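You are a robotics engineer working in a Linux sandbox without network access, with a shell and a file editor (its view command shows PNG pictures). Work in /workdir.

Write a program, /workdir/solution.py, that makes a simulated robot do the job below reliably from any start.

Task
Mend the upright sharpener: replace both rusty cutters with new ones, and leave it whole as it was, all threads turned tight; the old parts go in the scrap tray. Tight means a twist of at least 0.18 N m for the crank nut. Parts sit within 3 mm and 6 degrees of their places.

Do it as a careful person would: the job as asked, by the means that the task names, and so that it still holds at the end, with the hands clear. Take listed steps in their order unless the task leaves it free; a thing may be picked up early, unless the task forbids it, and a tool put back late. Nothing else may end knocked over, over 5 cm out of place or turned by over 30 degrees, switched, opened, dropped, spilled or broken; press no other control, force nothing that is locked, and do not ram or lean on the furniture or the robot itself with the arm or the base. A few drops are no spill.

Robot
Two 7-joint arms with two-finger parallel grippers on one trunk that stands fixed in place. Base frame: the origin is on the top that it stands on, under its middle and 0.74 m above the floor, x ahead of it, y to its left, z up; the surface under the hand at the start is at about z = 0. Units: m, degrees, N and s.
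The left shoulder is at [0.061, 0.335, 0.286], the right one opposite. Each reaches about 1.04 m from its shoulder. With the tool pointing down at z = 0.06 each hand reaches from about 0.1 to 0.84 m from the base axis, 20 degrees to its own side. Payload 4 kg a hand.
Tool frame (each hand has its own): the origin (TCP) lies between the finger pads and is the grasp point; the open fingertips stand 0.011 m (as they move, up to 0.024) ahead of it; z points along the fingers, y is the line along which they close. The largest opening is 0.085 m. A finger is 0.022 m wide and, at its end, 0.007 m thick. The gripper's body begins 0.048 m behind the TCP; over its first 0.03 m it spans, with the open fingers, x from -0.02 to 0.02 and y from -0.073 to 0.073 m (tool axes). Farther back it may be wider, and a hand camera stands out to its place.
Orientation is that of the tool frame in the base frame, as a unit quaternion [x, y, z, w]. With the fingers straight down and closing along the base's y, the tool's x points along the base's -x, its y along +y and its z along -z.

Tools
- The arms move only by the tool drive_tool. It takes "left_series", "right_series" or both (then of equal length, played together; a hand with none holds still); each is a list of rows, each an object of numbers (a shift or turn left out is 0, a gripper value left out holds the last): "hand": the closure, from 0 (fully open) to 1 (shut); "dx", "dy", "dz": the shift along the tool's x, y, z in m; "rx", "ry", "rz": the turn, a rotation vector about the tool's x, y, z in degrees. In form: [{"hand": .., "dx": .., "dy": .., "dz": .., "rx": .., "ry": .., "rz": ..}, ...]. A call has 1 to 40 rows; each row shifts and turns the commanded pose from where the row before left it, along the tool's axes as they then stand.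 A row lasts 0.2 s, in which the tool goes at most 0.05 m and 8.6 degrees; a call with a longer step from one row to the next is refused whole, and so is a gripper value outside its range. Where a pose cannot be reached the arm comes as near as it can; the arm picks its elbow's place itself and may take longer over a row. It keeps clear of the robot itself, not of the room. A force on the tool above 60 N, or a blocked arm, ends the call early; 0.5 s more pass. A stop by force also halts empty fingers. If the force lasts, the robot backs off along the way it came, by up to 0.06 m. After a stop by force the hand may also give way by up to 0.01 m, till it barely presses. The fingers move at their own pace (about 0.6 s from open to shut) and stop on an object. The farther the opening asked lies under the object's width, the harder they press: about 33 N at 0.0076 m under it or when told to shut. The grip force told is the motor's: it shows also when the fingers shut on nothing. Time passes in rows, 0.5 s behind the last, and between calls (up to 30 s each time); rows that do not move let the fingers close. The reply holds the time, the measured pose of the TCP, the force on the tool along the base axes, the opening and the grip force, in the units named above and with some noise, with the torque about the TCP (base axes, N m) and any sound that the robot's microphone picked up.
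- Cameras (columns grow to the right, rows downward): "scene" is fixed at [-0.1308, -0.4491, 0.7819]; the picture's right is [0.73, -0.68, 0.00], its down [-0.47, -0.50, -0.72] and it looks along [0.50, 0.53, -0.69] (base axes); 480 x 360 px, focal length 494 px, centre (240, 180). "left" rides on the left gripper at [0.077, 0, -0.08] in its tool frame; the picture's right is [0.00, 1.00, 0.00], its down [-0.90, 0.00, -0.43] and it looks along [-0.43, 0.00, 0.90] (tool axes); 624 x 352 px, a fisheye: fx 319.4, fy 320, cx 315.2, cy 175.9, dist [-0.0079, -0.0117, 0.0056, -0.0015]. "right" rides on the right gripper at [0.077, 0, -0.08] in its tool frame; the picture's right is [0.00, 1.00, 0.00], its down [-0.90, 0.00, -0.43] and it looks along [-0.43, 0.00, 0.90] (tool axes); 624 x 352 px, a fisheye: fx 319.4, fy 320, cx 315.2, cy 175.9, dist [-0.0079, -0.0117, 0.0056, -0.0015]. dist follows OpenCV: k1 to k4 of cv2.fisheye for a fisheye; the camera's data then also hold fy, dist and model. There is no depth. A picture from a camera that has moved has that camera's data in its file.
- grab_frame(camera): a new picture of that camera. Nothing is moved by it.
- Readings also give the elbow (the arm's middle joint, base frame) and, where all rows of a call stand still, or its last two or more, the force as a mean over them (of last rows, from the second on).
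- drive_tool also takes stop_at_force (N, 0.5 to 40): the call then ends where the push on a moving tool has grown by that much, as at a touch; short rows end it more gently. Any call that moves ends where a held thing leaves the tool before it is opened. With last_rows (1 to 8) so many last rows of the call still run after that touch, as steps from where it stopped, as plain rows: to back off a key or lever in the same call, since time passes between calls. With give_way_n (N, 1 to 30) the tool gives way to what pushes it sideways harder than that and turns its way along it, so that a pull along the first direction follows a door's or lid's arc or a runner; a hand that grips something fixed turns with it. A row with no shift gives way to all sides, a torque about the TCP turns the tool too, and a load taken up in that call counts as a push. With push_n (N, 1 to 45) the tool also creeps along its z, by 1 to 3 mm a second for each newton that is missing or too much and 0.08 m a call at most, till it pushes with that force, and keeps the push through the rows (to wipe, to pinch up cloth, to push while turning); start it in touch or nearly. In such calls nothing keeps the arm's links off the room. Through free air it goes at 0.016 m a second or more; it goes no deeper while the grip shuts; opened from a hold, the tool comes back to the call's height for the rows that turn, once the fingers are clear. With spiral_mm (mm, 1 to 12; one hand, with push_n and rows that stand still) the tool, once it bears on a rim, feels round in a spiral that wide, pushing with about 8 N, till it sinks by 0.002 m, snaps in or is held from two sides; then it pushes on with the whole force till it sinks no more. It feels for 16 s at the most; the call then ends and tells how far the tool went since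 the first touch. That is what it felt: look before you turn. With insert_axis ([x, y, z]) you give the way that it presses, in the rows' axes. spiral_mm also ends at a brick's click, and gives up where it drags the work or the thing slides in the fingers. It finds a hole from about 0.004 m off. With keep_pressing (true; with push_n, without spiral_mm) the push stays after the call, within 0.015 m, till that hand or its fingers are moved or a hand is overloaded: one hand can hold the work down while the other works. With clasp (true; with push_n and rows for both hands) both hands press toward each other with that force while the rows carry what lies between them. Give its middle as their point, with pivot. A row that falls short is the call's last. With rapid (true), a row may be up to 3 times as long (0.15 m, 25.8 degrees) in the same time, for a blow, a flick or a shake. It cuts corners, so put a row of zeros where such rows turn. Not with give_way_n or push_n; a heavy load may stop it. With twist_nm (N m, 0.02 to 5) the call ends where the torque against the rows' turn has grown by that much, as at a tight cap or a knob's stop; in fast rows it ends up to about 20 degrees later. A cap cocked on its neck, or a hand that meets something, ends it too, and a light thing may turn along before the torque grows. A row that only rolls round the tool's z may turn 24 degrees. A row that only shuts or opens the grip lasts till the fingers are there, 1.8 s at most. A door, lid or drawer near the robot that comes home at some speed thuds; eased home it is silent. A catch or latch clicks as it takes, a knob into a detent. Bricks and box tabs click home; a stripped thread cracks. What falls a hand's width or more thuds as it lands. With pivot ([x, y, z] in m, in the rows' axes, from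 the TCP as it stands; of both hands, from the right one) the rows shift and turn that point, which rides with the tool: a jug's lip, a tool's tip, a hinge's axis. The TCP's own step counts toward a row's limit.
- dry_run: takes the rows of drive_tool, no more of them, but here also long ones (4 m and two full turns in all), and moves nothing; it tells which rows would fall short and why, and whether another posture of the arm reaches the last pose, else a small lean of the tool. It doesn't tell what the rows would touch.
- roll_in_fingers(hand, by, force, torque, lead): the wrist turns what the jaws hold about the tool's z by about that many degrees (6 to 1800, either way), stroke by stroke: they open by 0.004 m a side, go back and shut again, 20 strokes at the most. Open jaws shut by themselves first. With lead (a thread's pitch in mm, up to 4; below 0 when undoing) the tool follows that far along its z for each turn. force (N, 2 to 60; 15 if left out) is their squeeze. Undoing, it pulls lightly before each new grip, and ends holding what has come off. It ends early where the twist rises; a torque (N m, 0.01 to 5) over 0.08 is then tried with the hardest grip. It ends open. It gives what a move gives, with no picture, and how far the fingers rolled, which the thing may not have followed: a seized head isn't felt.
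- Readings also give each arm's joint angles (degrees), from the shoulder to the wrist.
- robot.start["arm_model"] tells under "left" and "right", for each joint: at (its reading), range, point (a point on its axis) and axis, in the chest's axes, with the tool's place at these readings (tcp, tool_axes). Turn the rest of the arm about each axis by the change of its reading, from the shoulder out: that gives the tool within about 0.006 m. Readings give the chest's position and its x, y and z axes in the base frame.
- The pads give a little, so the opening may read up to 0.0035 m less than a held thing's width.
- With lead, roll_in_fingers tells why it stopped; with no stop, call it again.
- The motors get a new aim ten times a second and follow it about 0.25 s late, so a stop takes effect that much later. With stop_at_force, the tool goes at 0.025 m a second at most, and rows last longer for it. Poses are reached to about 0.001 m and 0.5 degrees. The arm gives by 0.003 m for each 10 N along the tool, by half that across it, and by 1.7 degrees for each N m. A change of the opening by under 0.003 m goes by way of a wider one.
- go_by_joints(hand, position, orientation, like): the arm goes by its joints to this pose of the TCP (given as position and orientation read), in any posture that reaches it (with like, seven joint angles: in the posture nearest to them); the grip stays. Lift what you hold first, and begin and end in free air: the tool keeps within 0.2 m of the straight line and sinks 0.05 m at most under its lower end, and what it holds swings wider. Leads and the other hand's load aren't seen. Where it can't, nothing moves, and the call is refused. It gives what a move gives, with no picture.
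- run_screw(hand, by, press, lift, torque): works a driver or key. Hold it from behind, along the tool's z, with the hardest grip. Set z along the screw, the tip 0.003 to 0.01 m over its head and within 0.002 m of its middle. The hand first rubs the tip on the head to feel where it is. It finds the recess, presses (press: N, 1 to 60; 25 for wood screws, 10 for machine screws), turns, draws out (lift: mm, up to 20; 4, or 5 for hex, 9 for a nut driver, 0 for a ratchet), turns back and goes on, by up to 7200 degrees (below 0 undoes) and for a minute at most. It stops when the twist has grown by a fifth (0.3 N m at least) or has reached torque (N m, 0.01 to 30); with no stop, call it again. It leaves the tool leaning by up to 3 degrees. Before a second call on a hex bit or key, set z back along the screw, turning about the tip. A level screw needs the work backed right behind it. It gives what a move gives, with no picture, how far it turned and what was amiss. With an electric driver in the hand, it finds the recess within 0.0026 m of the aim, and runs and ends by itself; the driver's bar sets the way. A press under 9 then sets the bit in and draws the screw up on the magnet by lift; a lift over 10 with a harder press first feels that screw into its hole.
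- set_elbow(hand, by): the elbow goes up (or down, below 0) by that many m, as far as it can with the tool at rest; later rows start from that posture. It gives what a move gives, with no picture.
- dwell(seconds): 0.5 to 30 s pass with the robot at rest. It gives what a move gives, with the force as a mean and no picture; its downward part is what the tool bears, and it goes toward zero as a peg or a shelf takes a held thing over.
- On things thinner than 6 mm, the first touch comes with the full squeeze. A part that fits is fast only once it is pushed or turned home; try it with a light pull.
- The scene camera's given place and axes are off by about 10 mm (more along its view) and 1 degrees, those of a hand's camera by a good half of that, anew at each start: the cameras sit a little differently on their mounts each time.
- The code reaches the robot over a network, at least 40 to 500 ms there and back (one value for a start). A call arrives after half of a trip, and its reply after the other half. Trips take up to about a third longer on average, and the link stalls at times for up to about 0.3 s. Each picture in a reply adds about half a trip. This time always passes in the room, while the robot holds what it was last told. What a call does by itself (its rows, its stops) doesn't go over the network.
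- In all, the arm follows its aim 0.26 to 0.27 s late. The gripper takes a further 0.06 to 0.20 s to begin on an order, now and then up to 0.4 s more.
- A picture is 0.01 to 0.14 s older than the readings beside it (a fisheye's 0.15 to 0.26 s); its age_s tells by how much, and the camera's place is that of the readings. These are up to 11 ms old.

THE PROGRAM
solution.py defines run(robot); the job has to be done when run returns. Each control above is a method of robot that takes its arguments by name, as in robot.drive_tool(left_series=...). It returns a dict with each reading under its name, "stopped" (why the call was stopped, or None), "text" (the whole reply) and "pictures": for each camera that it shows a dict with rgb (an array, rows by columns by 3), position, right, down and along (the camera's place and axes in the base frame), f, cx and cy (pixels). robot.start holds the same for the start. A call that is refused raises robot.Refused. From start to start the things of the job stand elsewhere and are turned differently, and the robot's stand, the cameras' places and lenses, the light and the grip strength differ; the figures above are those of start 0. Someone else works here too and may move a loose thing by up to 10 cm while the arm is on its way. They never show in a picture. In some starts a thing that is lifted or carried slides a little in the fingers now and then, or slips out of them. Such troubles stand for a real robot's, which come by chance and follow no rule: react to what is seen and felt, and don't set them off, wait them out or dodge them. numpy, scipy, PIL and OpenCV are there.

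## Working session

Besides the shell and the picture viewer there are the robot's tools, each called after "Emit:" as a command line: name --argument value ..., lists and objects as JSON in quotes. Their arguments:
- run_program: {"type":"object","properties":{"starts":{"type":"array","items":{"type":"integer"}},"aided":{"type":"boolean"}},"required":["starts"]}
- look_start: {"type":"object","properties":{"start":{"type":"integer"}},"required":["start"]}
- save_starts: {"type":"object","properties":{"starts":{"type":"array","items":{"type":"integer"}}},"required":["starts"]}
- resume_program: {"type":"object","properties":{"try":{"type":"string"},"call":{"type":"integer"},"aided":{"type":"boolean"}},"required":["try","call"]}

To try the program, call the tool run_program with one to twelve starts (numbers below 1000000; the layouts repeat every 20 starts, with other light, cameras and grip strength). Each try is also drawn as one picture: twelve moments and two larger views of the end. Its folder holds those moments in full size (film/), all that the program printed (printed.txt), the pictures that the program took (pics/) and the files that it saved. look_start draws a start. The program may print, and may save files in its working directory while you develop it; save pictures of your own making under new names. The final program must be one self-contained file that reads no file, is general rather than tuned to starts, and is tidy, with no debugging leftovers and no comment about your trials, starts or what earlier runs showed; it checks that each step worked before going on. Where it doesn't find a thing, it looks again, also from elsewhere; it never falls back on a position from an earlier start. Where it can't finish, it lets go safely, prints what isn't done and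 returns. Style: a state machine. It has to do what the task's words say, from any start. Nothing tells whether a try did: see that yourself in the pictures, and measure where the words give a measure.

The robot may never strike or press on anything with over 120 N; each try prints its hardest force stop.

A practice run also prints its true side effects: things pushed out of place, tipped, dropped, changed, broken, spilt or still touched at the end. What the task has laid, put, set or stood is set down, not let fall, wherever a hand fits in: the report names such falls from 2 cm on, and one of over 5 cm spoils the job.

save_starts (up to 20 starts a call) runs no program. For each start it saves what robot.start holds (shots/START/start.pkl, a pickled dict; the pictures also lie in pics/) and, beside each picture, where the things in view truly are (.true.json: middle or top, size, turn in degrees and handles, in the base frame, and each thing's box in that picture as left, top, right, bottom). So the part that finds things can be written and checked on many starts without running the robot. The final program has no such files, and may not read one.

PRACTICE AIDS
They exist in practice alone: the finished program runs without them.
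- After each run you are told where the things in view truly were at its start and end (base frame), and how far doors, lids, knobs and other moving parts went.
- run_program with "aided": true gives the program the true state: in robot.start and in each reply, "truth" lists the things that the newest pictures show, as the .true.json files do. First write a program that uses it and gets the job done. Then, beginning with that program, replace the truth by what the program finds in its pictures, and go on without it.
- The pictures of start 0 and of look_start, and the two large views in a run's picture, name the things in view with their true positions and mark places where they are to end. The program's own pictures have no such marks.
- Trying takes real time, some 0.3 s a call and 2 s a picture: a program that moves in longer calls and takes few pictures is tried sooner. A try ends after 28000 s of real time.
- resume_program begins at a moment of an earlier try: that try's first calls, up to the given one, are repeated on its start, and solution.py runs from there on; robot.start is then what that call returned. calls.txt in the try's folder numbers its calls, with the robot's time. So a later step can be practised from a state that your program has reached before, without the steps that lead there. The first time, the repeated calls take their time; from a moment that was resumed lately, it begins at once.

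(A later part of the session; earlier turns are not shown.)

```bash
cd /workdir/dev; ls; cat build.sh; wc -l p*.py; cat p0_head.py p1_arm.py
```

```text
base.py
build.sh
c1.py
c2.py
c3.py
drops.py
e1.py
e2.py
e3.py
e4.py
e5.py
e6.py
e7.py
e8.py
ed.py
ev.sh
hooks.py
hooks0.py
kin.py
layouts.py
lg.sh
lib.py
mont.py
mounts.pkl
old
old_p1.py
old_p3.py
old_p4.py
oor.py
p0_head.py
p1_arm.py
p2_picture.py
p3_shapes.py
p4_bench.py
p5_hand.py
p6_job.py
tr.py
x1.py
#!/bin/bash
# build.sh final | dev "DEV dict"
cd /workdir/dev
python3 - "$@" <<'P'
import sys
parts=['p0_head.py','p1_arm.py','p2_picture.py','p3_shapes.py','p4_bench.py','p5_hand.py','p6_job.py']
s='\n\n\n'.join(open(p).read().strip('\n') for p in parts)+'\n'
if sys.argv[1]!='final': s+='\nDEV=%s\n'%(sys.argv[2] if len(sys.argv)>2 else '{}')+open('hooks.py').read()+(open(sys.argv[3]).read() if len(sys.argv)>3 else '')
open('/workdir/solution.py','w').write(s); compile(s,'s','exec'); print(len(s.split('\n')),'lines')
P
   16 p0_head.py
  199 p1_arm.py
  135 p2_picture.py
   99 p3_shapes.py
  381 p4_bench.py
  278 p5_hand.py
  472 p6_job.py
 1580 total
"""Mend the upright sharpener: take it apart, swap its two cutters, and put it together again.

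The right hand does the work and its camera all the looking; the left arm only keeps out of the way.
Lengths are in metres and angles in degrees, in the base frame, unless a name says otherwise.
"""
import copy
import itertools
import math
from dataclasses import dataclass, replace
from enum import Enum
from functools import cached_property, partial

import cv2
import numpy as np
from scipy.optimize import least_squares
from scipy.spatial.transform import Rotation
# ---------------------------------------------------------------- geometry

UP = np.array([0.0, 0.0, 1.0])
TOOL_DOWN = np.diag([-1.0, 1.0, -1.0])


def turn(axis, degrees):
    return Rotation.from_euler(axis, degrees, degrees=True).as_matrix()


def tool_axes(yaw, pitch=0.0):
    """Fingers down, the camera behind the heading `yaw`; `pitch` leans the wrist toward that heading."""
    return turn("z", yaw) @ TOOL_DOWN @ turn("y", pitch)


def yaw_and_pitch(axes):
    return bearing(axes[:, 1]) - 90, math.degrees(math.asin(axes[2, 0]))


def heading(yaw):
    return np.array([math.cos(math.radians(yaw)), math.sin(math.radians(yaw)), 0.0])


def bearing(v):
    return math.degrees(math.atan2(v[1], v[0]))


def wrap(angle, period=360.0):
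    return (angle + period / 2) % period - period / 2


def unit(v):
    return v / (np.linalg.norm(v, axis=-1, keepdims=True) + 1e-12)


def at_height(p, z):
    return np.array([p[0], p[1], z], float)


def flat_distance(a, b):
    return float(np.hypot(a[0] - b[0], a[1] - b[1]))


@dataclass
class Pose:
    position: np.ndarray
    yaw: float
    pitch: float = 0.0

    @property
    def axes(self):
        return tool_axes(self.yaw, self.pitch)

    def raised(self, by):
        return replace(self, position=self.position + by * UP)

    def lifted_to(self, z):
        return replace(self, position=at_height(self.position, z))

    def toward(self, goal, step, swing):
        """Even steps from here to the goal, none longer than `step` metres and `swing` degrees."""
        first, last = (np.r_[pose.position, pose.yaw, pose.pitch] for pose in (self, goal))
        count = max(np.linalg.norm((last - first)[:3]) / step, np.hypot(*(last - first)[3:]) / swing)
        return [Pose(row[:3], *row[3:]) for row in np.linspace(first, last, max(1, math.ceil(count - 1e-6)) + 1)[1:]]


class Trouble(Exception):
    """A step did not work out. `redo` is the state to go on with, if it is not the one that failed."""

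    def __init__(self, text, redo=None):
        super().__init__(text)
        self.redo = redo


# ---------------------------------------------------------------- the arm

MAX_OPENING = 0.0855
UPPER_ARM, FOREARM, WRIST_TO_TCP, LINK_RADIUS = 0.421, 0.314, 0.310, 0.055
GIVE = np.array([0.00015, 0.00015, 0.0003])     # metres for each newton


def closure(opening):
    return float(np.clip(1 - opening / MAX_OPENING, 0, 1))


class Arm:
    """One arm. Rows start from the commanded pose, so it keeps an estimate of that: `aim`."""

    def __init__(self, robot, side):
        self.robot, self.side, self.reply = robot, side, robot.start
        self.shoulder = np.array(robot.start["chest position"]) + robot.start["arm_model"][side]["point"][1]
        self.adopt_reading()

    def reading(self, name):
        return self.reply[f"{self.side}_{name}"]

    @property
    def position(self):
        return np.array(self.reading("position"), float)

    @property
    def axes(self):
        return Rotation.from_quat(self.reading("orientation")).as_matrix()

    @property
    def force(self):
        return np.array(self.reading("contact_force"), float)

    @property
    def opening(self):
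        return self.reading("grip_width")

    def adopt_reading(self):
        pose = Pose(self.position - GIVE * self.force, *yaw_and_pitch(self.axes))
        self.aim, self.aim_axes, self.doubt = self.wound(pose), self.axes, 0.002 ** 2

    def wound(self, pose):
        """The same pose, its yaw changed by whole turns to the one that the last joint can hold."""
        middle = bearing(pose.position - WRIST_TO_TCP * pose.axes[:, 2] - self.shoulder) - 180
        return replace(pose, yaw=middle + wrap(pose.yaw - middle))

    def posture(self, positions, axes):
        """Elbow and wrist, from the shoulder. The elbow stands high, but sinks to the side of a steep lean."""
        wrist = positions - WRIST_TO_TCP * axes[:, 2] - self.shoulder
        span = np.linalg.norm(wrist, axis=-1, keepdims=True)
        along = (UPPER_ARM ** 2 - FOREARM ** 2 + span ** 2) / (2 * span)
        outward = unit(UP - wrist[..., 2:] * wrist / span ** 2)
        if yaw_and_pitch(axes)[1] > 45:
            outward = np.cross(outward, unit(wrist))
            outward *= -np.sign(outward @ axes[:, 2:])
        return along * unit(wrist) + np.sqrt(np.maximum(UPPER_ARM ** 2 - along ** 2, 0)) * outward, wrist

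    def strain(self, positions, axes):
        """How awkward these poses are: 0 at ease, 1 close to a joint's limit."""
        elbow, wrist = self.posture(positions, axes)
        span = np.linalg.norm(wrist, axis=-1)
        x, y, z = np.moveaxis(unit(wrist - elbow) @ axes, -1, 0)
        measures = ((span, 0.62, 0.71), (span, 0.33, 0.265), ((elbow[..., :2] * unit(wrist[..., :2])).sum(axis=-1), 0.08, 0.01),
                    (np.degrees(np.arccos(z)), 90, 110), (np.degrees(np.abs(np.arctan2(y, x))), 100, 150))
        return np.max([np.maximum((value - easy) / (limit - easy), 0) for value, easy, limit in measures], axis=0)

    def links(self, positions, axes):
        """Points along the upper arm and the forearm, for each position."""
        elbow, wrist = self.posture(positions, axes)
        return self.shoulder + np.hstack([np.linspace(elbow / 2, elbow, 5, axis=1), np.linspace(elbow, wrist, 7, axis=1)])

    def drive(self, rows, **options):
        """Returns why the rows were cut short, or None."""
        self.reply = self.robot.drive_tool(**{f"{self.side}_series": rows}, **options)
        return self.reply["stopped"]

    def rows_through(self, waypoints, step, swing):
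        rows, last, axes = [], self.aim, self.aim_axes
        for goal in waypoints:
            for pose in last.toward(goal, step, swing):
                shift = axes.T @ (pose.position - last.position)
                twist = Rotation.from_matrix(axes.T @ pose.axes).as_rotvec(degrees=True)
                pieces = max(1, math.ceil(np.linalg.norm(twist) / 8.55))
                rows += [dict(zip(("dx", "dy", "dz", "rx", "ry", "rz"), map(float, np.r_[shift, twist] / pieces)))] * pieces
                last, axes = pose, pose.axes
        return rows

    def move(self, *waypoints, opening=None, step=0.04, swing=8.0, **options):
        """Go through the poses. Returns why it was stopped, or None on arrival."""
        rows = self.rows_through(waypoints, step, swing)
        if opening is not None:
            rows[0] = dict(rows[0], hand=closure(opening))
        stopped = None
        while rows and not stopped:
            stopped, rows = self.drive(rows[:40], **options), rows[40:]
        return self.arrive(waypoints[-1], stopped, 0.0006 if step <= 0.005 or "stop_at_force" in options else 0.003)

    def arrive(self, goal, stopped, scatter):
        """Weigh the reading, which scatters that much, against the pose that was asked for."""
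        miss = self.position - GIVE * self.force - goal.position
        skew = Rotation.from_matrix(goal.axes.T @ self.axes).as_rotvec()
        if stopped or np.linalg.norm(miss) > 0.008 or np.linalg.norm(skew) > 0.06:
            self.adopt_reading()
            return stopped or "out of reach"
        gain = self.doubt / (self.doubt + scatter ** 2)
        self.aim = replace(goal, position=goal.position + gain * miss)
        self.aim_axes = goal.axes @ Rotation.from_rotvec(gain * skew).as_matrix()
        self.doubt = (1 - gain) * self.doubt + 0.0002 ** 2
        return None

    def roll(self, degrees, rise=0.0, swing=8.0, **options):
        """Turn the upright tool anticlockwise, seen from above, while it rises. Faster rows would fling the elbow."""
        count = math.ceil(abs(degrees) / swing)
        stopped = self.drive([{"rz": -degrees / count, "dz": -rise / count}] * count, **options)
        return self.arrive(replace(self.aim.raised(rise), yaw=self.aim.yaw + degrees), stopped, 0.003)

    def go_by_joints(self, pose, like):
        self.reply = self.robot.go_by_joints(hand=self.side, position=list(map(float, pose.position)), like=like,
                                             orientation=list(map(float, Rotation.from_matrix(pose.axes).as_quat())))
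        self.adopt_reading()

    def set_opening(self, opening):
        self.drive([{"hand": closure(opening)}])
        return self.opening
```

```bash
cd /workdir/dev; cat p2_picture.py p3_shapes.py
```

```text
# ---------------------------------------------------------------- pictures

HIDDEN, TABLE, GREY, BLACK, RED, BROWN, YELLOW, OTHER = range(8)


def disc(radius):
    return cv2.getStructuringElement(cv2.MORPH_ELLIPSE, (2 * radius + 1, 2 * radius + 1))


def blur(image, sigma):
    return cv2.GaussianBlur(image, (0, 0), sigma)


def gradient(image, sigma):
    """The image gradient as complex numbers."""
    smooth = blur(image, sigma)
    return (cv2.Sobel(smooth, cv2.CV_32F, 1, 0) + 1j * cv2.Sobel(smooth, cv2.CV_32F, 0, 1)) / 8


def blobs(mask):
    """Each connected region of the mask, as a mask, the largest first."""
    _, index, stats, _ = cv2.connectedComponentsWithStats(mask.astype(np.uint8), connectivity=4)
    for i in np.argsort(-stats[1:, cv2.CC_STAT_AREA]) + 1:
        yield index == i


class Picture:
    """A fisheye picture of the hand camera, with each pixel's material and its edges.

    `mount` is shared by all pictures and corrects the camera's stated pose: a shift, then a
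    rotation vector, both in the camera's axes.
    """

    def __init__(self, shot, opening, mount):
        self.shot, self.mount = shot, mount
        self.stated_axes = Rotation.from_matrix(np.array([shot["right"], shot["down"], shot["along"]]).T).as_matrix()
        self.rgb = np.asarray(shot["rgb"], np.float32)
        self.shade = np.log(self.rgb + 12)
        self.visible = self.clear_of_fingers(opening)
        self.material = self.sort_materials()
        self.edge_maps = {}

    @property
    def position(self):
        return self.shot["position"] + self.stated_axes @ self.mount[:3]

    @property
    def axes(self):
        return self.stated_axes @ Rotation.from_rotvec(self.mount[3:]).as_matrix()

    def project(self, points):
        """Pixels of base-frame points, as column + 1j * row."""
        x, y, z = np.moveaxis((points - self.position) @ self.axes, -1, 0)
        radius = np.hypot(x, y) + 1e-9
        angle = np.arctan2(radius, z)
        scale = angle * np.polyval([*self.shot["dist"][::-1], 1.0], np.minimum(angle, 1.3) ** 2) / radius
        return self.shot["cx"] + self.shot["f"] * x * scale + 1j * (self.shot["cy"] + self.shot["fy"] * y * scale)

    def sample(self, image, pixels):
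        """The nearest values of an image; zero outside it."""
        column, row = np.rint(pixels.real).astype(int), np.rint(pixels.imag).astype(int)
        height, width = image.shape
        inside = (column >= 0) & (column < width) & (row >= 0) & (row < height)
        return image[np.clip(row, 0, height - 1), np.clip(column, 0, width - 1)] * inside

    def interpolate(self, image, pixels):
        return cv2.remap(image, pixels.real.astype(np.float32), pixels.imag.astype(np.float32), cv2.INTER_LINEAR)

    def edges_at(self, pixels, sigma):
        """Edge strength up to about 1, whatever the contrast; its phase is twice the edge's normal."""
        sigma = max(0.8, round(sigma * 2) / 2)
        if sigma not in self.edge_maps:
            slope = gradient(self.shade, sigma) * sigma
            around = blur((np.abs(slope) ** 2).mean(axis=2), 2.5 * sigma)
            field = (slope ** 2).mean(axis=2) / (2.5 * around + 0.02 ** 2)
            self.edge_maps[sigma] = np.dstack([field.real, field.imag]).astype(np.float32)
        return self.interpolate(self.edge_maps[sigma], pixels) @ np.array([1, 1j], np.complex64)

    @cached_property
    def steel(self):
        """Near 1 on grey surfaces with a fine pattern, such as a new cutter's teeth."""
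        grey = self.shade.mean(axis=2)
        pattern = np.minimum(np.abs(blur(grey, 0.6) - blur(grey, 1.3)) / 0.03, 1)
        coloured = cv2.dilate(((self.material > BLACK) | ~self.visible).astype(np.uint8), disc(2))
        return blur(pattern * (1 - coloured), 1.2)

    @cached_property
    def redness(self):
        red, green, _ = cv2.split(blur(self.rgb, 0.7))
        return (red - green) / (red + green + 30)

    def material_at(self, points):
        return self.sample(self.material, self.project(points))

    def masked(self, solids):
        """The same picture, with all that these convex solids cover counted as hidden."""
        covered = np.zeros(self.visible.shape, np.uint8)
        for pixels in map(self.project, solids):
            cv2.fillConvexPoly(covered, cv2.convexHull(np.int32(np.c_[pixels.real, pixels.imag])), 1)
        picture = copy.copy(self)
        picture.visible = self.visible & (covered == 0)
        picture.material = self.material * picture.visible
        return picture

    def clear_of_fingers(self, opening):
        row, column = np.indices(self.rgb.shape[:2])
        side = np.abs(column - self.shot["cx"])
        pad = opening * 1250
        fingers = (row > 203 + pad * 0.12) & (side > pad - 20 - 0.1 * (row - 203)) & (side < pad + 45 + 0.4 * (row - 203))
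        links = (row > 262 + 0.4 * np.maximum(side - pad - 105, 0)) & (side > pad - 20)
        return ~(fingers | links | (row > 330) | (np.hypot(side, row - self.shot["cy"]) > 330))

    def sort_materials(self):
        colour = blur(self.rgb, 0.8) + 4
        grey = self.shade.mean(axis=2)
        slope = gradient(grey, 0.9)
        rough = blur(np.abs(slope - gradient(grey, 2.0)), 1.0)
        smooth = self.visible & (rough < 0.008) & (np.abs(slope) < 0.03)
        dull = (colour.min(axis=2) > 0.6 * colour.max(axis=2)) & (colour.max(axis=2) > 50)
        widest = next(blobs(cv2.erode((smooth & dull).astype(np.uint8), disc(3))), self.visible)
        colour /= np.median(colour[widest], axis=0)
        hue, saturation, value = cv2.split(cv2.cvtColor(colour, cv2.COLOR_RGB2HSV))
        material = np.full(hue.shape, OTHER, np.uint8)
        material[saturation < 0.24] = GREY
        material[(saturation >= 0.24) & ((hue < 13) | (hue > 340))] = RED
        material[(saturation >= 0.24) & (hue >= 13) & (hue < 36)] = BROWN
        material[(saturation >= 0.24) & (hue >= 36) & (hue < 70)] = YELLOW
        material[(saturation < 0.4) & (value < 0.5)] = BLACK
        plain = smooth & (saturation < 0.14) & (value > 0.4) & (value < 1.5)
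        for region in blobs(cv2.morphologyEx(plain.astype(np.uint8), cv2.MORPH_OPEN, disc(2))):
            if region.sum() < 500:
                break
            if np.median(value[region]) < 1.15:
                material[region] = TABLE
        return material * self.visible
# ---------------------------------------------------------------- shapes, and finding them by their edges

CIRCLE = np.exp(2j * np.pi * np.arange(24) / 24)


def lift(xy, z):
    return np.stack(np.broadcast_arrays(xy.real, xy.imag, z), axis=-1)


class Prism:
    """A convex upright prism, in millimetres. With no height it is just a line on a surface."""

    def __init__(self, corners, low, high, weight=1.0, materials=()):
        self.corners, self.low, self.high = np.array(corners) / 1000, low / 1000, high / 1000
        self.weight, self.materials = weight, materials
        self.outward = -1j * np.exp(1j * np.angle(np.roll(self.corners, -1) - self.corners))
        self.normals = np.vstack([lift(self.outward, 0), UP, -UP])
        self.limits = np.r_[(self.corners * self.outward.conj()).real, self.high, -self.low]
        self.vertices = np.vstack([lift(self.corners, self.low), lift(self.corners, self.high)])

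    def edges(self, eye):
        """Both ends of the rims' segments and of the silhouette's sides."""
        here, after = self.corners, np.roll(self.corners, -1)
        facing = ((complex(*eye[:2]) - here) * self.outward.conj()).real > 0
        grazed = here[facing != np.roll(facing, 1)]
        return (np.vstack([lift(here, self.low), lift(here, self.high), lift(grazed, self.low)]),
                np.vstack([lift(after, self.low), lift(after, self.high), lift(grazed, self.high)]))

    def hides(self, points, eye):
        room = self.limits - 0.0003 - points @ self.normals.T
        rate = (eye - points) @ self.normals.T + 1e-12
        enter = np.where(rate < 0, room / rate, 0).max(axis=1)
        leave = np.where(rate > 0, room / rate, 1).min(axis=1)
        return enter < leave


def cylinder(radius, low, high, at=0, **looks):
    return Prism(at + radius * CIRCLE, low, high, **looks)


def box(length, width, low, high, at=0):
    corners = np.array([complex(x * length, y * width) for x, y in ((1, 1), (-1, 1), (-1, -1), (1, -1))])
    return Prism(at + corners / 2, low, high)


def outline(shape, eye, count=160):
    """Points spread over the edges that the eye sees, with their tangents."""
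    edges = [prism.edges(eye) for prism in shape]
    starts, ends = (np.vstack(part) for part in zip(*edges))
    weights = np.concatenate([np.full(len(e[0]), prism.weight) for e, prism in zip(edges, shape)])
    run = np.r_[0, np.cumsum(np.linalg.norm(ends - starts, axis=1) * weights)]
    along = (np.arange(count) + 0.5) / count * run[-1]
    i = np.searchsorted(run, along) - 1
    points = starts[i] + ((along - run[i]) / (run[i + 1] - run[i]))[:, None] * (ends - starts)[i]
    seen = ~np.any([prism.hides(points, eye) for prism in shape], axis=0)
    return points[seen], unit(ends - starts)[i][seen]


def edge_agreement(shape, pictures, origin, axes, shifts, softness):
    """How well the pictures' edges bear out the shape at each shift from the origin: 0 to about 1."""
    total, weight = np.zeros(len(shifts)), 1e-9
    for picture in pictures:
        points, tangents = outline(shape, axes.T @ (picture.position - origin))
        points = origin + points @ axes.T
        pixels = picture.project(points)
        direction = picture.project(points + 0.001 * tangents @ axes.T) - pixels
        slide = np.array([picture.project(points + 0.001 * axis) - pixels for axis in np.eye(3)]) * 1000
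        keep = picture.sample(picture.visible, pixels)
        if keep.sum() < 0.3 * len(keep) or not keep.any():
            continue
        scale = picture.shot["f"] / np.linalg.norm(points.mean(axis=0) - picture.position)
        found = picture.edges_at(pixels[keep] + shifts @ slide[:, keep], softness * scale)
        length = np.abs(direction[keep]) + 1e-9
        total -= (found @ (direction[keep].conj() ** 2 / length)).real
        weight += length.sum()
    return total / weight


def shifts_within(reach, step, rise):
    ticks = np.arange(-round(reach / step), round(reach / step) + 1) * step
    grid = (ticks[:, None] + 1j * ticks).ravel()
    return lift(grid[np.abs(grid) <= reach + step, None], five_steps(rise)).reshape(-1, 3)


def five_steps(limit):
    return np.unique(np.linspace(-limit, limit, 5))


def match(agreement, origin, axes, reach, softness, swing=0.0, rise=0.0, tilt=0.0):
    """Slide, turn, raise and tilt a pose by so much till `agreement` is highest. Returns (that value, origin, axes)."""
    coarse = max(softness, reach / 25, rise / 4)
    for span, step, share in ((reach, coarse, 1), (2 * coarse, coarse / 2, 1 / 4), (coarse / 2, 0.00015, 1 / 12)):
        shifts = shifts_within(span, step, share * rise)
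        for axis, limit in [("z", swing)] + [("x", tilt), ("y", tilt)] * bool(tilt):
            tried = [turn(axis, angle) @ axes for angle in five_steps(share * limit)]
            scores = np.array([agreement(origin, pose, shifts, max(softness, step)) for pose in tried])
            i, k = np.unravel_index(scores.argmax(), scores.shape)
            origin, axes = origin + shifts[k], tried[i]
    return scores[i, k], origin, axes
```

```bash
cd /workdir/dev; cat p4_bench.py
```

```text
# ---------------------------------------------------------------- the things of the job

TRAY_FLOOR = 0.004
NUT_HOME = 0.131        # the height of the nut's top when it is tight
SPINDLE_TIP = 0.133
PIN_OFFSET = 0.0175
SEATED, PLAUSIBLE, CONVINCING, CERTAIN = 0.14, 0.2, 0.33, 0.45  # scores of a fit; a seat leaves less room for chance
SCREWS = np.array([(x * 0.0461, y * 0.0362, 0.011) for x in (1, -1) for y in (1, -1)])
ALL_ROUND, IN_LINE, CROSSWISE = range(-180, 180, 15), (0, 180), (-90, 90)


@dataclass
class Hold:
    """Where the pads may close on a thing, in its own frame and in millimetres, and at which yaws of the hand."""
    point: tuple
    width: float
    yaws: tuple = (0,)


@dataclass(eq=False)
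class Rest:
    """A way for a thing to lie. At yaw 0 it is spun about its bore, tipped toward +x, then leant about x."""
    holds: list                 # from above, the best first
    period: float = 360         # degrees after which it looks the same; 0 if round
    angles: tuple = (0, 0, 0)   # spin, tip, lean
    roll_over: Hold = None      # by which the wrist swings it on

    @cached_property
    def axes(self):
        return turn("zyx", self.angles)


@dataclass(eq=False)
class Kind:
    """A sort of thing. Its shape lies about the middle of its main body, z along the bore."""
    name: str
    shape: list
    materials: tuple
    radius: float
    height: float
    rests: list                 # upright, then on its side, then upside down
    softness: float = 0.0006    # of its edges
    seat: float = 0.0           # height of its middle in the sharpener
    hollow: Prism = None

    @property
    def solids(self):
        return [prism for prism in self.shape if prism.high > prism.low]


NEW_CUTTER = Kind(
    "new cutter", [cylinder(8.3, -21, 21), cylinder(2.7, 21, 21, weight=2)], (GREY, BLACK), 0.0087, 0.042,
    [Rest([Hold((0, 0, 14.5), 17.4, ALL_ROUND)], 0),
     Rest([Hold((0, 0, z), 17.4, IN_LINE) for z in (0, -10, 10)] + [Hold((0, 0, 0), 42, CROSSWISE)],
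          180, (0, 90, 0), Hold((0, 0, 4), 17.4))],
    softness=0.001, seat=0.061)
RUSTY_CUTTER = replace(NEW_CUTTER, name="rusty cutter", materials=(BROWN, RED, BLACK))
NUT = Kind(
    "crank nut", [cylinder(15.7, -7.5, 7.5), cylinder(6, 7.5, 7.5, weight=2), cylinder(6, -7.5, -7.5, weight=2)],
    (YELLOW, BROWN), 0.0157, 0.015,
    [Rest([Hold((0, 0, 4.7), 31.4, ALL_ROUND)], 0),
     Rest([Hold((0, 0, 0), 15, CROSSWISE), Hold((0, 0, 0), 31.4, IN_LINE)], 180, (0, 90, 0), Hold((0, 0, 8.5), 31.4))],
    seat=0.1235)
KNOB = Hold((58, 0, 14), 15, ALL_ROUND)
CRANK = Kind(
    "crank", [cylinder(11.4, -7, 7.5), cylinder(5.7, 7.5, 7.5), cylinder(5.7, -7, -7),
              box(57, 12, -6.6, -2.2, at=36.5), cylinder(7.4, -2.2, 24, at=58, materials=(BLACK,))],
    (GREY, BLACK), 0.0115, 0.014,
    [Rest([Hold((0, 0, 4.5), 23, (0, -30, 30, -150, 150, 180)), KNOB]),
     *(Rest([replace(KNOB, yaws=IN_LINE), Hold((31, 0, -4.4), 4.4, CROSSWISE)], 360, (spin, 90, lean), KNOB)
       for spin, lean in ((90, -4), (-90, 4))),
     Rest([Hold((0, 0, 0), 23, CROSSWISE)], 360, (90, 180, 15), Hold((27, 0, 6), 77))],
    seat=0.109)
CRANK_ARM = replace(CRANK, shape=CRANK.shape[3:])
BELL = Kind(
    "bell housing", [cylinder(33, -34, 23), cylinder(11.5, 23, 34), cylinder(6, 34, 34)], (RED,), 0.033, 0.068,
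    [Rest([Hold((0, 0, 19.7), 66, ALL_ROUND), Hold((0, 0, 35), 23, ALL_ROUND)], 0),
     *(Rest([Hold((0, 0, z), 66, IN_LINE)], 360, (0, tip, 0), Hold((0, 0, z), 66)) for tip, z in ((90, 0), (153, -10), (180, -10)))],
    seat=0.068)
FLAT = [Rest([], 180)]
TRAY = Kind("scrap tray", [box(148, 108, -14, 14)], (YELLOW, BROWN), 0.054, 0.028, FLAT, softness=0.0015,
            hollow=box(134, 94, -14, -10))
BOARD = Kind("cutter board", [box(110, 50, -6, 6), cylinder(2, 6, 18, at=25), cylinder(2, 6, 18, at=-25)],
             (BROWN, YELLOW), 0.025, 0.012, FLAT, softness=0.001)
STAND = Kind("sharpener", [box(110, 90, 2, 11), cylinder(33, 11, 40, weight=0.3), cylinder(6, 40, 133, weight=0.3)],
             (RED,), 0.045, 0.0, FLAT, softness=0.0012)
FLOORS = {NEW_CUTTER: (0.0, BOARD.height), RUSTY_CUTTER: (0.0, TRAY_FLOOR)}


def steel_agreement(pictures, origin, axes, shifts, _softness):
    """How much more steel the pictures show on a lying new cutter than just around it; its edges are faint."""
    along, across = np.meshgrid(np.linspace(-1, 1, 21), np.linspace(-1, 1, 9))
    rim = (np.abs(along) == 1) | (np.abs(across) == 1)
    total = np.zeros(len(shifts))
    for picture in pictures:
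        sideways = unit(np.cross(axes[:, 2], picture.position - origin))
        for margin, sign in ((-0.001, 1.0), (0.004, -1.0)):
            points = (origin + np.outer(along[rim] * (NEW_CUTTER.height / 2 + margin), axes[:, 2])
                      + np.outer(across[rim] * (NEW_CUTTER.radius + margin), sideways))
            total += sign * picture.interpolate(picture.steel, picture.project(points + shifts[:, None])).mean(axis=1)
    return total / max(len(pictures), 1)


@dataclass(eq=False)
class Thing:
    kind: Kind
    middle: np.ndarray
    axes: np.ndarray
    score: float = 1.0

    @property
    def rest(self):
        return max(self.kind.rests, key=lambda rest: rest.axes[2] @ self.axes[2])

    @property
    def upright(self):
        return self.rest is self.kind.rests[0]

    @property
    def yaw(self):
        return bearing(self.axes @ self.rest.axes[0])

    @property
    def depth(self):
        """How far its lowest point lies under its middle."""
        return self.middle[2] - np.vstack(self.solids())[:, 2].min()

    def moved(self, middle, yaw):
        return Thing(self.kind, middle, turn("z", yaw - self.yaw) @ self.axes)

    def settled(self):
        """As it comes to rest on a level floor under its lowest point."""
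        level = replace(self, axes=turn("z", self.yaw) @ self.rest.axes)
        return replace(level, middle=self.middle + (level.depth - self.depth) * UP)

    def place(self, points):
        return self.middle + points @ self.axes.T

    def solids(self):
        return [self.place(prism.vertices) for prism in self.kind.solids]

    def fill(self, pictures):
        """The share of its top that the pictures show in its own material; steel sides mirror other colours."""
        matching = showing = 0
        for prism, solid in zip(self.kind.solids, self.solids()):
            top = solid[np.argsort(solid[:, 2])[len(solid) // 2:]]
            seen = np.array([picture.material_at(0.7 * top + 0.3 * top.mean(axis=0)) for picture in pictures])
            matching += np.isin(seen, prism.materials or self.kind.materials).sum()
            showing += max(np.sum(seen != HIDDEN), len(top) / 2)
        return matching / showing

    def fitted(self, pictures, reach, swing=0.0, **freedom):
        """The same thing where the pictures show it best; the limits are those of `match`."""
        by_surface = self.kind is NEW_CUTTER and not self.upright
        agreement = partial(steel_agreement, pictures) if by_surface else partial(edge_agreement, self.kind.shape, pictures)
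        score, middle, axes = match(agreement, self.middle, self.axes, reach, self.kind.softness,
                                    swing if self.rest.period else 0.0, **freedom)
        thing = Thing(self.kind, middle, axes)
        thing.score = score if by_surface else score * thing.fill(pictures)
        return thing


def best_views(pictures, point):
    """The five nearest pictures that show the point."""
    showing = [picture for picture in pictures if picture.material_at(point) != HIDDEN]
    return sorted(showing, key=lambda picture: np.linalg.norm(picture.position - point))[:5]


def slant(cutter, pictures, end):
    """How far the lines on one end (+1 or -1) of a lying cutter slant: flutes do, gear teeth don't."""
    along, across = np.meshgrid(end * 0.016 + np.arange(-12, 13) * 0.0004, np.arange(-18, 19) * 0.0004)
    axis = cutter.axes[:, 2]
    offsets = np.dstack([along, across, np.sqrt(0.008 ** 2 - across ** 2)]) @ np.array([axis, np.cross(UP, axis), UP])
    values = []
    for picture in pictures:
        slope = gradient(picture.interpolate(picture.shade.mean(axis=2), picture.project(cutter.middle + offsets)), 1.2)[:, 6:-6]
        values.append((slope ** 2).imag.sum() / ((np.abs(slope) ** 2).sum() + 1e-9))
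    return float(np.median(values))


# ---------------------------------------------------------------- a plan of the bench

CELL = 0.003
PLAN_CORNER = np.array([-0.06, -0.72])
PLAN = lift(np.add.outer(np.arange(270), 1j * np.arange(420)) * CELL + complex(*PLAN_CORNER), 0)
WORK_AREA = (np.abs(PLAN[..., 0] - 0.35) < 0.23) & (np.abs(PLAN[..., 1] + 0.085) < 0.465)
WIDER_AREA = (np.abs(PLAN[..., 0] - 0.37) < 0.36) & (np.abs(PLAN[..., 1] + 0.10) < 0.58)


def cells(points):
    return np.rint((points[..., :2] - PLAN_CORNER) / CELL).clip(0, np.array(PLAN.shape[:2]) - 1).astype(np.int32)


def widened(mask, by):
    return cv2.dilate(mask.astype(np.uint8), disc(round(by / CELL))) > 0


def footprint(solid):
    mask = np.zeros(PLAN.shape[:2], np.uint8)
    return cv2.fillConvexPoly(mask, cv2.convexHull(cells(solid)[:, ::-1].copy()), 1) > 0


def heights_of(things):
    """The plan with the height of each thing over its footprint."""
    heights = np.zeros(PLAN.shape[:2], np.float32)
    for thing in things:
        layer = np.max([footprint(solid) * solid[:, 2].max() for solid in thing.solids()], axis=0)
        if thing.kind.hollow:
            layer[footprint(thing.place(thing.kind.hollow.vertices))] = TRAY_FLOOR
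        np.maximum(heights, layer, out=heights)
    return heights


def likely_cells(pictures, materials, height):
    """For each cell, how well the views agree that one of the materials is there at that height."""
    seen = np.array([picture.material_at(PLAN + height * UP) for picture in pictures])
    votes = np.isin(seen, materials).sum(axis=0) - 2.0 * (seen == TABLE).sum(axis=0)
    return np.clip(votes / np.maximum((seen != HIDDEN).sum(axis=0), 3), 0, 1).astype(np.float32)


def stencil(thing):
    """A filter that answers to the thing's footprint with something else around it."""
    mask = heights_of([replace(thing, middle=PLAN[45, 45] + UP)])[:91, :91] > 0
    inner, near, far = (widened(mask, by).astype(np.float32) for by in (0, 0.006, 0.015))
    return inner / inner.sum() - 0.8 * (far - near) / (far - near).sum()


def guesses(model, likely, weight, count):
    """Things like the model where the likely cells have their footprint, the likeliest first."""
    poses = [model.moved(model.middle, yaw) for yaw in range(0, model.rest.period or 1, 15)]
    answers = np.array([cv2.filter2D(likely, -1, stencil(pose)) * weight for pose in poses])
    for _ in range(count):
        pose, i, k = np.unravel_index(answers.argmax(), answers.shape)
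        if answers[pose, i, k] < 0.15:
            return
        answers[:, np.linalg.norm(PLAN - PLAN[i, k], axis=2) < 2 * model.kind.radius] = 0
        yield replace(poses[pose], middle=PLAN[i, k] + model.middle)


def covered_cells(pictures, things):
    """Where something other than these things keeps the table from being seen."""
    seen = np.array([picture.material_at(PLAN) for picture in pictures])
    bare = (seen == TABLE).sum(axis=0) >= np.maximum(0.25 * (seen != HIDDEN).sum(axis=0), 1)
    known = widened(heights_of(things) > 0, 0.012)
    return cv2.morphologyEx((~bare & ~known).astype(np.uint8), cv2.MORPH_OPEN, disc(2))


def clutter(pictures, things):
    """Guessed heights of all that is not one of these things: the wider, the higher."""
    covered = covered_cells(pictures, things)
    inside = CELL * cv2.distanceTransform(cv2.morphologyEx(covered, cv2.MORPH_CLOSE, disc(6)), cv2.DIST_L2, 5)
    return covered * np.minimum(0.03 + 2 * inside, 0.27)


def best_apart(things, count):
    chosen = []
    for thing in sorted(things, key=lambda thing: -thing.score):
        if all(flat_distance(thing.middle, other.middle) > 1.9 * thing.kind.radius for other in chosen):
            chosen.append(thing)
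    return chosen[:count]


def search(kind, count, pictures, others, area):
    """The `count` best fits of this kind that the pictures show in the area, beside the other things."""
    too_wide = cv2.morphologyEx(covered_cells(pictures, others), cv2.MORPH_OPEN, disc(round(kind.radius / CELL) + 6))
    alike = [thing for thing in others if thing.kind.materials[0] in kind.materials]
    area = area & (too_wide == 0) & (heights_of(others) < 0.03) & ~widened(heights_of(alike) > 0, 0.009)
    tall = [solid for thing in others for solid in thing.solids() if solid[:, 2].max() > 0.03]
    pictures, found = [picture.masked(tall) for picture in pictures], []
    for rest, floor in itertools.product(kind.rests, FLOORS.get(kind, (0.0,))):
        depth = Thing(kind, np.zeros(3), rest.axes).depth
        model = Thing(kind, (floor + depth) * UP, rest.axes)
        likely = likely_cells(pictures, kind.materials, floor + depth * (1.7 if model.upright else 1))
        found += [guess.fitted(best_views(pictures, guess.middle), 0.004 + kind.radius / 5, 10)
                  for guess in guesses(model, likely, area, 2 + 3 * count)]
    if kind.seat and sum(thing.score > CERTAIN for thing in best_apart(found, count)) < count:
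        found += [propped_up(thing, pictures) for thing in sorted(found, key=lambda thing: -thing.score)[:10]]
    area = widened(area, CELL)
    return best_apart([thing for thing in found if area[tuple(cells(thing.middle))] and thing.middle[2] > thing.depth - 0.004], count)


def propped_up(thing, pictures):
    """The thing fitted at any height and tilt, as when it lies on another; that freedom costs some score."""
    views = best_views(pictures, thing.middle)
    thing = replace(thing, middle=thing.middle + 0.007 * UP)
    for reach, rise, tilt in ((0.008, 0.008, 14), (0.002, 0.003, 5)):
        thing = thing.fitted(views, reach, tilt, rise=rise, tilt=tilt)
    thing.score *= 0.85
    return thing


def sharpener_guesses(pictures):
    """Red plates with something red high over their middle."""
    tall = blur(likely_cells(pictures, STAND.materials, BELL.seat), 4)
    plate = likely_cells(pictures, STAND.materials, SCREWS[0, 2])
    return guesses(Thing(STAND, np.zeros(3), np.eye(3)), plate, WORK_AREA * tall, 3)


class Room:
    """For each height, how far each cell is from the nearest thing that reaches up to it."""
    STOREY = 0.002

    def __init__(self, heights):
        self.gaps = CELL * np.array([cv2.distanceTransform((heights <= z).astype(np.uint8), cv2.DIST_L2, 3).clip(0, 99)
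                                     for z in np.arange(0, 0.3, self.STOREY) + 0.0001])

    def clearance(self, points):
        """The least gap of each set of points."""
        index = np.concatenate([(points[..., 2:] / self.STOREY).astype(np.int32), cells(points)], axis=-1)
        return self.gaps[tuple(np.moveaxis(index.clip(0, np.array(self.gaps.shape) - 1), -1, 0))].min(axis=-1)


# ---------------------------------------------------------------- the camera's mount, from the sharpener

NUT_TOP = [cylinder(15.7, 116, 131, weight=0.5), cylinder(6, 131, 131, weight=2)]
LANDMARKS = np.vstack([SCREWS, NUT_HOME * UP, SCREWS.mean(axis=0)])
SPINDLE_MARK, PLATE_MARK = 4, 5
HEAD = [cylinder(36, 0, 94), cylinder(19, 94, 134), box(62, 24, 100, 136, at=40), box(62, 24, 100, 136, at=-40)]


def screw_pixel(picture, point):
    """The middle of the bright screw head near this point of the red plate, or None."""
    pixel = picture.project(point)
    radius = abs(picture.project(point + 0.0036 * picture.axes[:, 0]) - pixel)
    ticks = np.linspace(-1.8, 1.8, 19)
    patch = ticks[:, None] + 1j * ticks
    ring = (np.abs(patch) > 1.35) & (np.abs(patch) < 1.7)
    for _ in range(6):
        redness = picture.interpolate(picture.redness, pixel + radius * patch)
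        around = np.median(redness[ring])
        contrast = around - redness[np.abs(patch) < 1.2].min()
        if contrast < 0.08:
            return None
        weight = np.clip(((around - redness) / contrast - 0.25) / 0.35, 0, 1) * (np.abs(patch) < 1.5)
        pixel += radius * (weight * patch).sum() / weight.sum()
    return pixel if weight[ring].mean() < 0.08 and picture.sample(picture.visible, pixel) else None


def sightings(picture, stand, rough):
    """The landmarks that the picture shows, as (number, pixel)."""
    shapes = [(NUT_TOP, SPINDLE_MARK)] + [(STAND.shape[:1], PLATE_MARK)] * rough
    for shape, mark in shapes:
        score, origin, _ = match(partial(edge_agreement, shape, [picture]), stand.middle, stand.axes,
                                 *((0.022, 0.0012) if rough else (0.003, 0.0006)))
        if score > 0.22:
            yield mark, picture.project(origin + LANDMARKS[mark])
    eye = stand.axes.T @ (picture.position - stand.middle)
    for mark, screw in enumerate([] if rough else SCREWS):
        pixel = None if any(part.hides(screw[None], eye)[0] for part in HEAD) else screw_pixel(picture, stand.place(screw))
        if pixel is not None:
            yield mark, pixel


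def calibrate(pictures, mount, guess):
    """Fit the mount and the sharpener's pose to its landmarks. Returns the sharpener, or None."""
    def stand_at(values):
        return Thing(STAND, at_height(values[6:], 0), turn("z", math.degrees(values[8])))

    def misses(values):
        mount[:] = values[:6]
        points = stand_at(values).place(LANDMARKS)
        errors = np.array([picture.project(points[mark]) - pixel for picture, mark, pixel in seen])
        return np.r_[errors.real, errors.imag, (values - first) * 5]

    near = [picture for picture in pictures if flat_distance(picture.position, guess.middle) < 0.22]
    values = first = np.r_[np.zeros(6), guess.middle[:2], math.radians(guess.yaw)]
    mount[:] = 0
    for rough in (True, False, False):
        seen = [(picture, *mark) for picture in near for mark in sightings(picture, stand_at(values), rough)]
        if len(seen) < 6:
            break
        values = least_squares(misses, values, loss="soft_l1" if rough else "cauchy", f_scale=0.5, x_scale=0.001).x
        if rough:
            mount[:] = values[:6]
            values[8] = math.radians(stand_at(values).fitted(near, 0.002, 10).yaw)
        errors = np.hypot(*misses(values)[:-9].reshape(2, -1))
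    else:
        if np.sum(errors < 1.0) >= 14:
            return stand_at(values)
    mount[:] = 0
    return None
```

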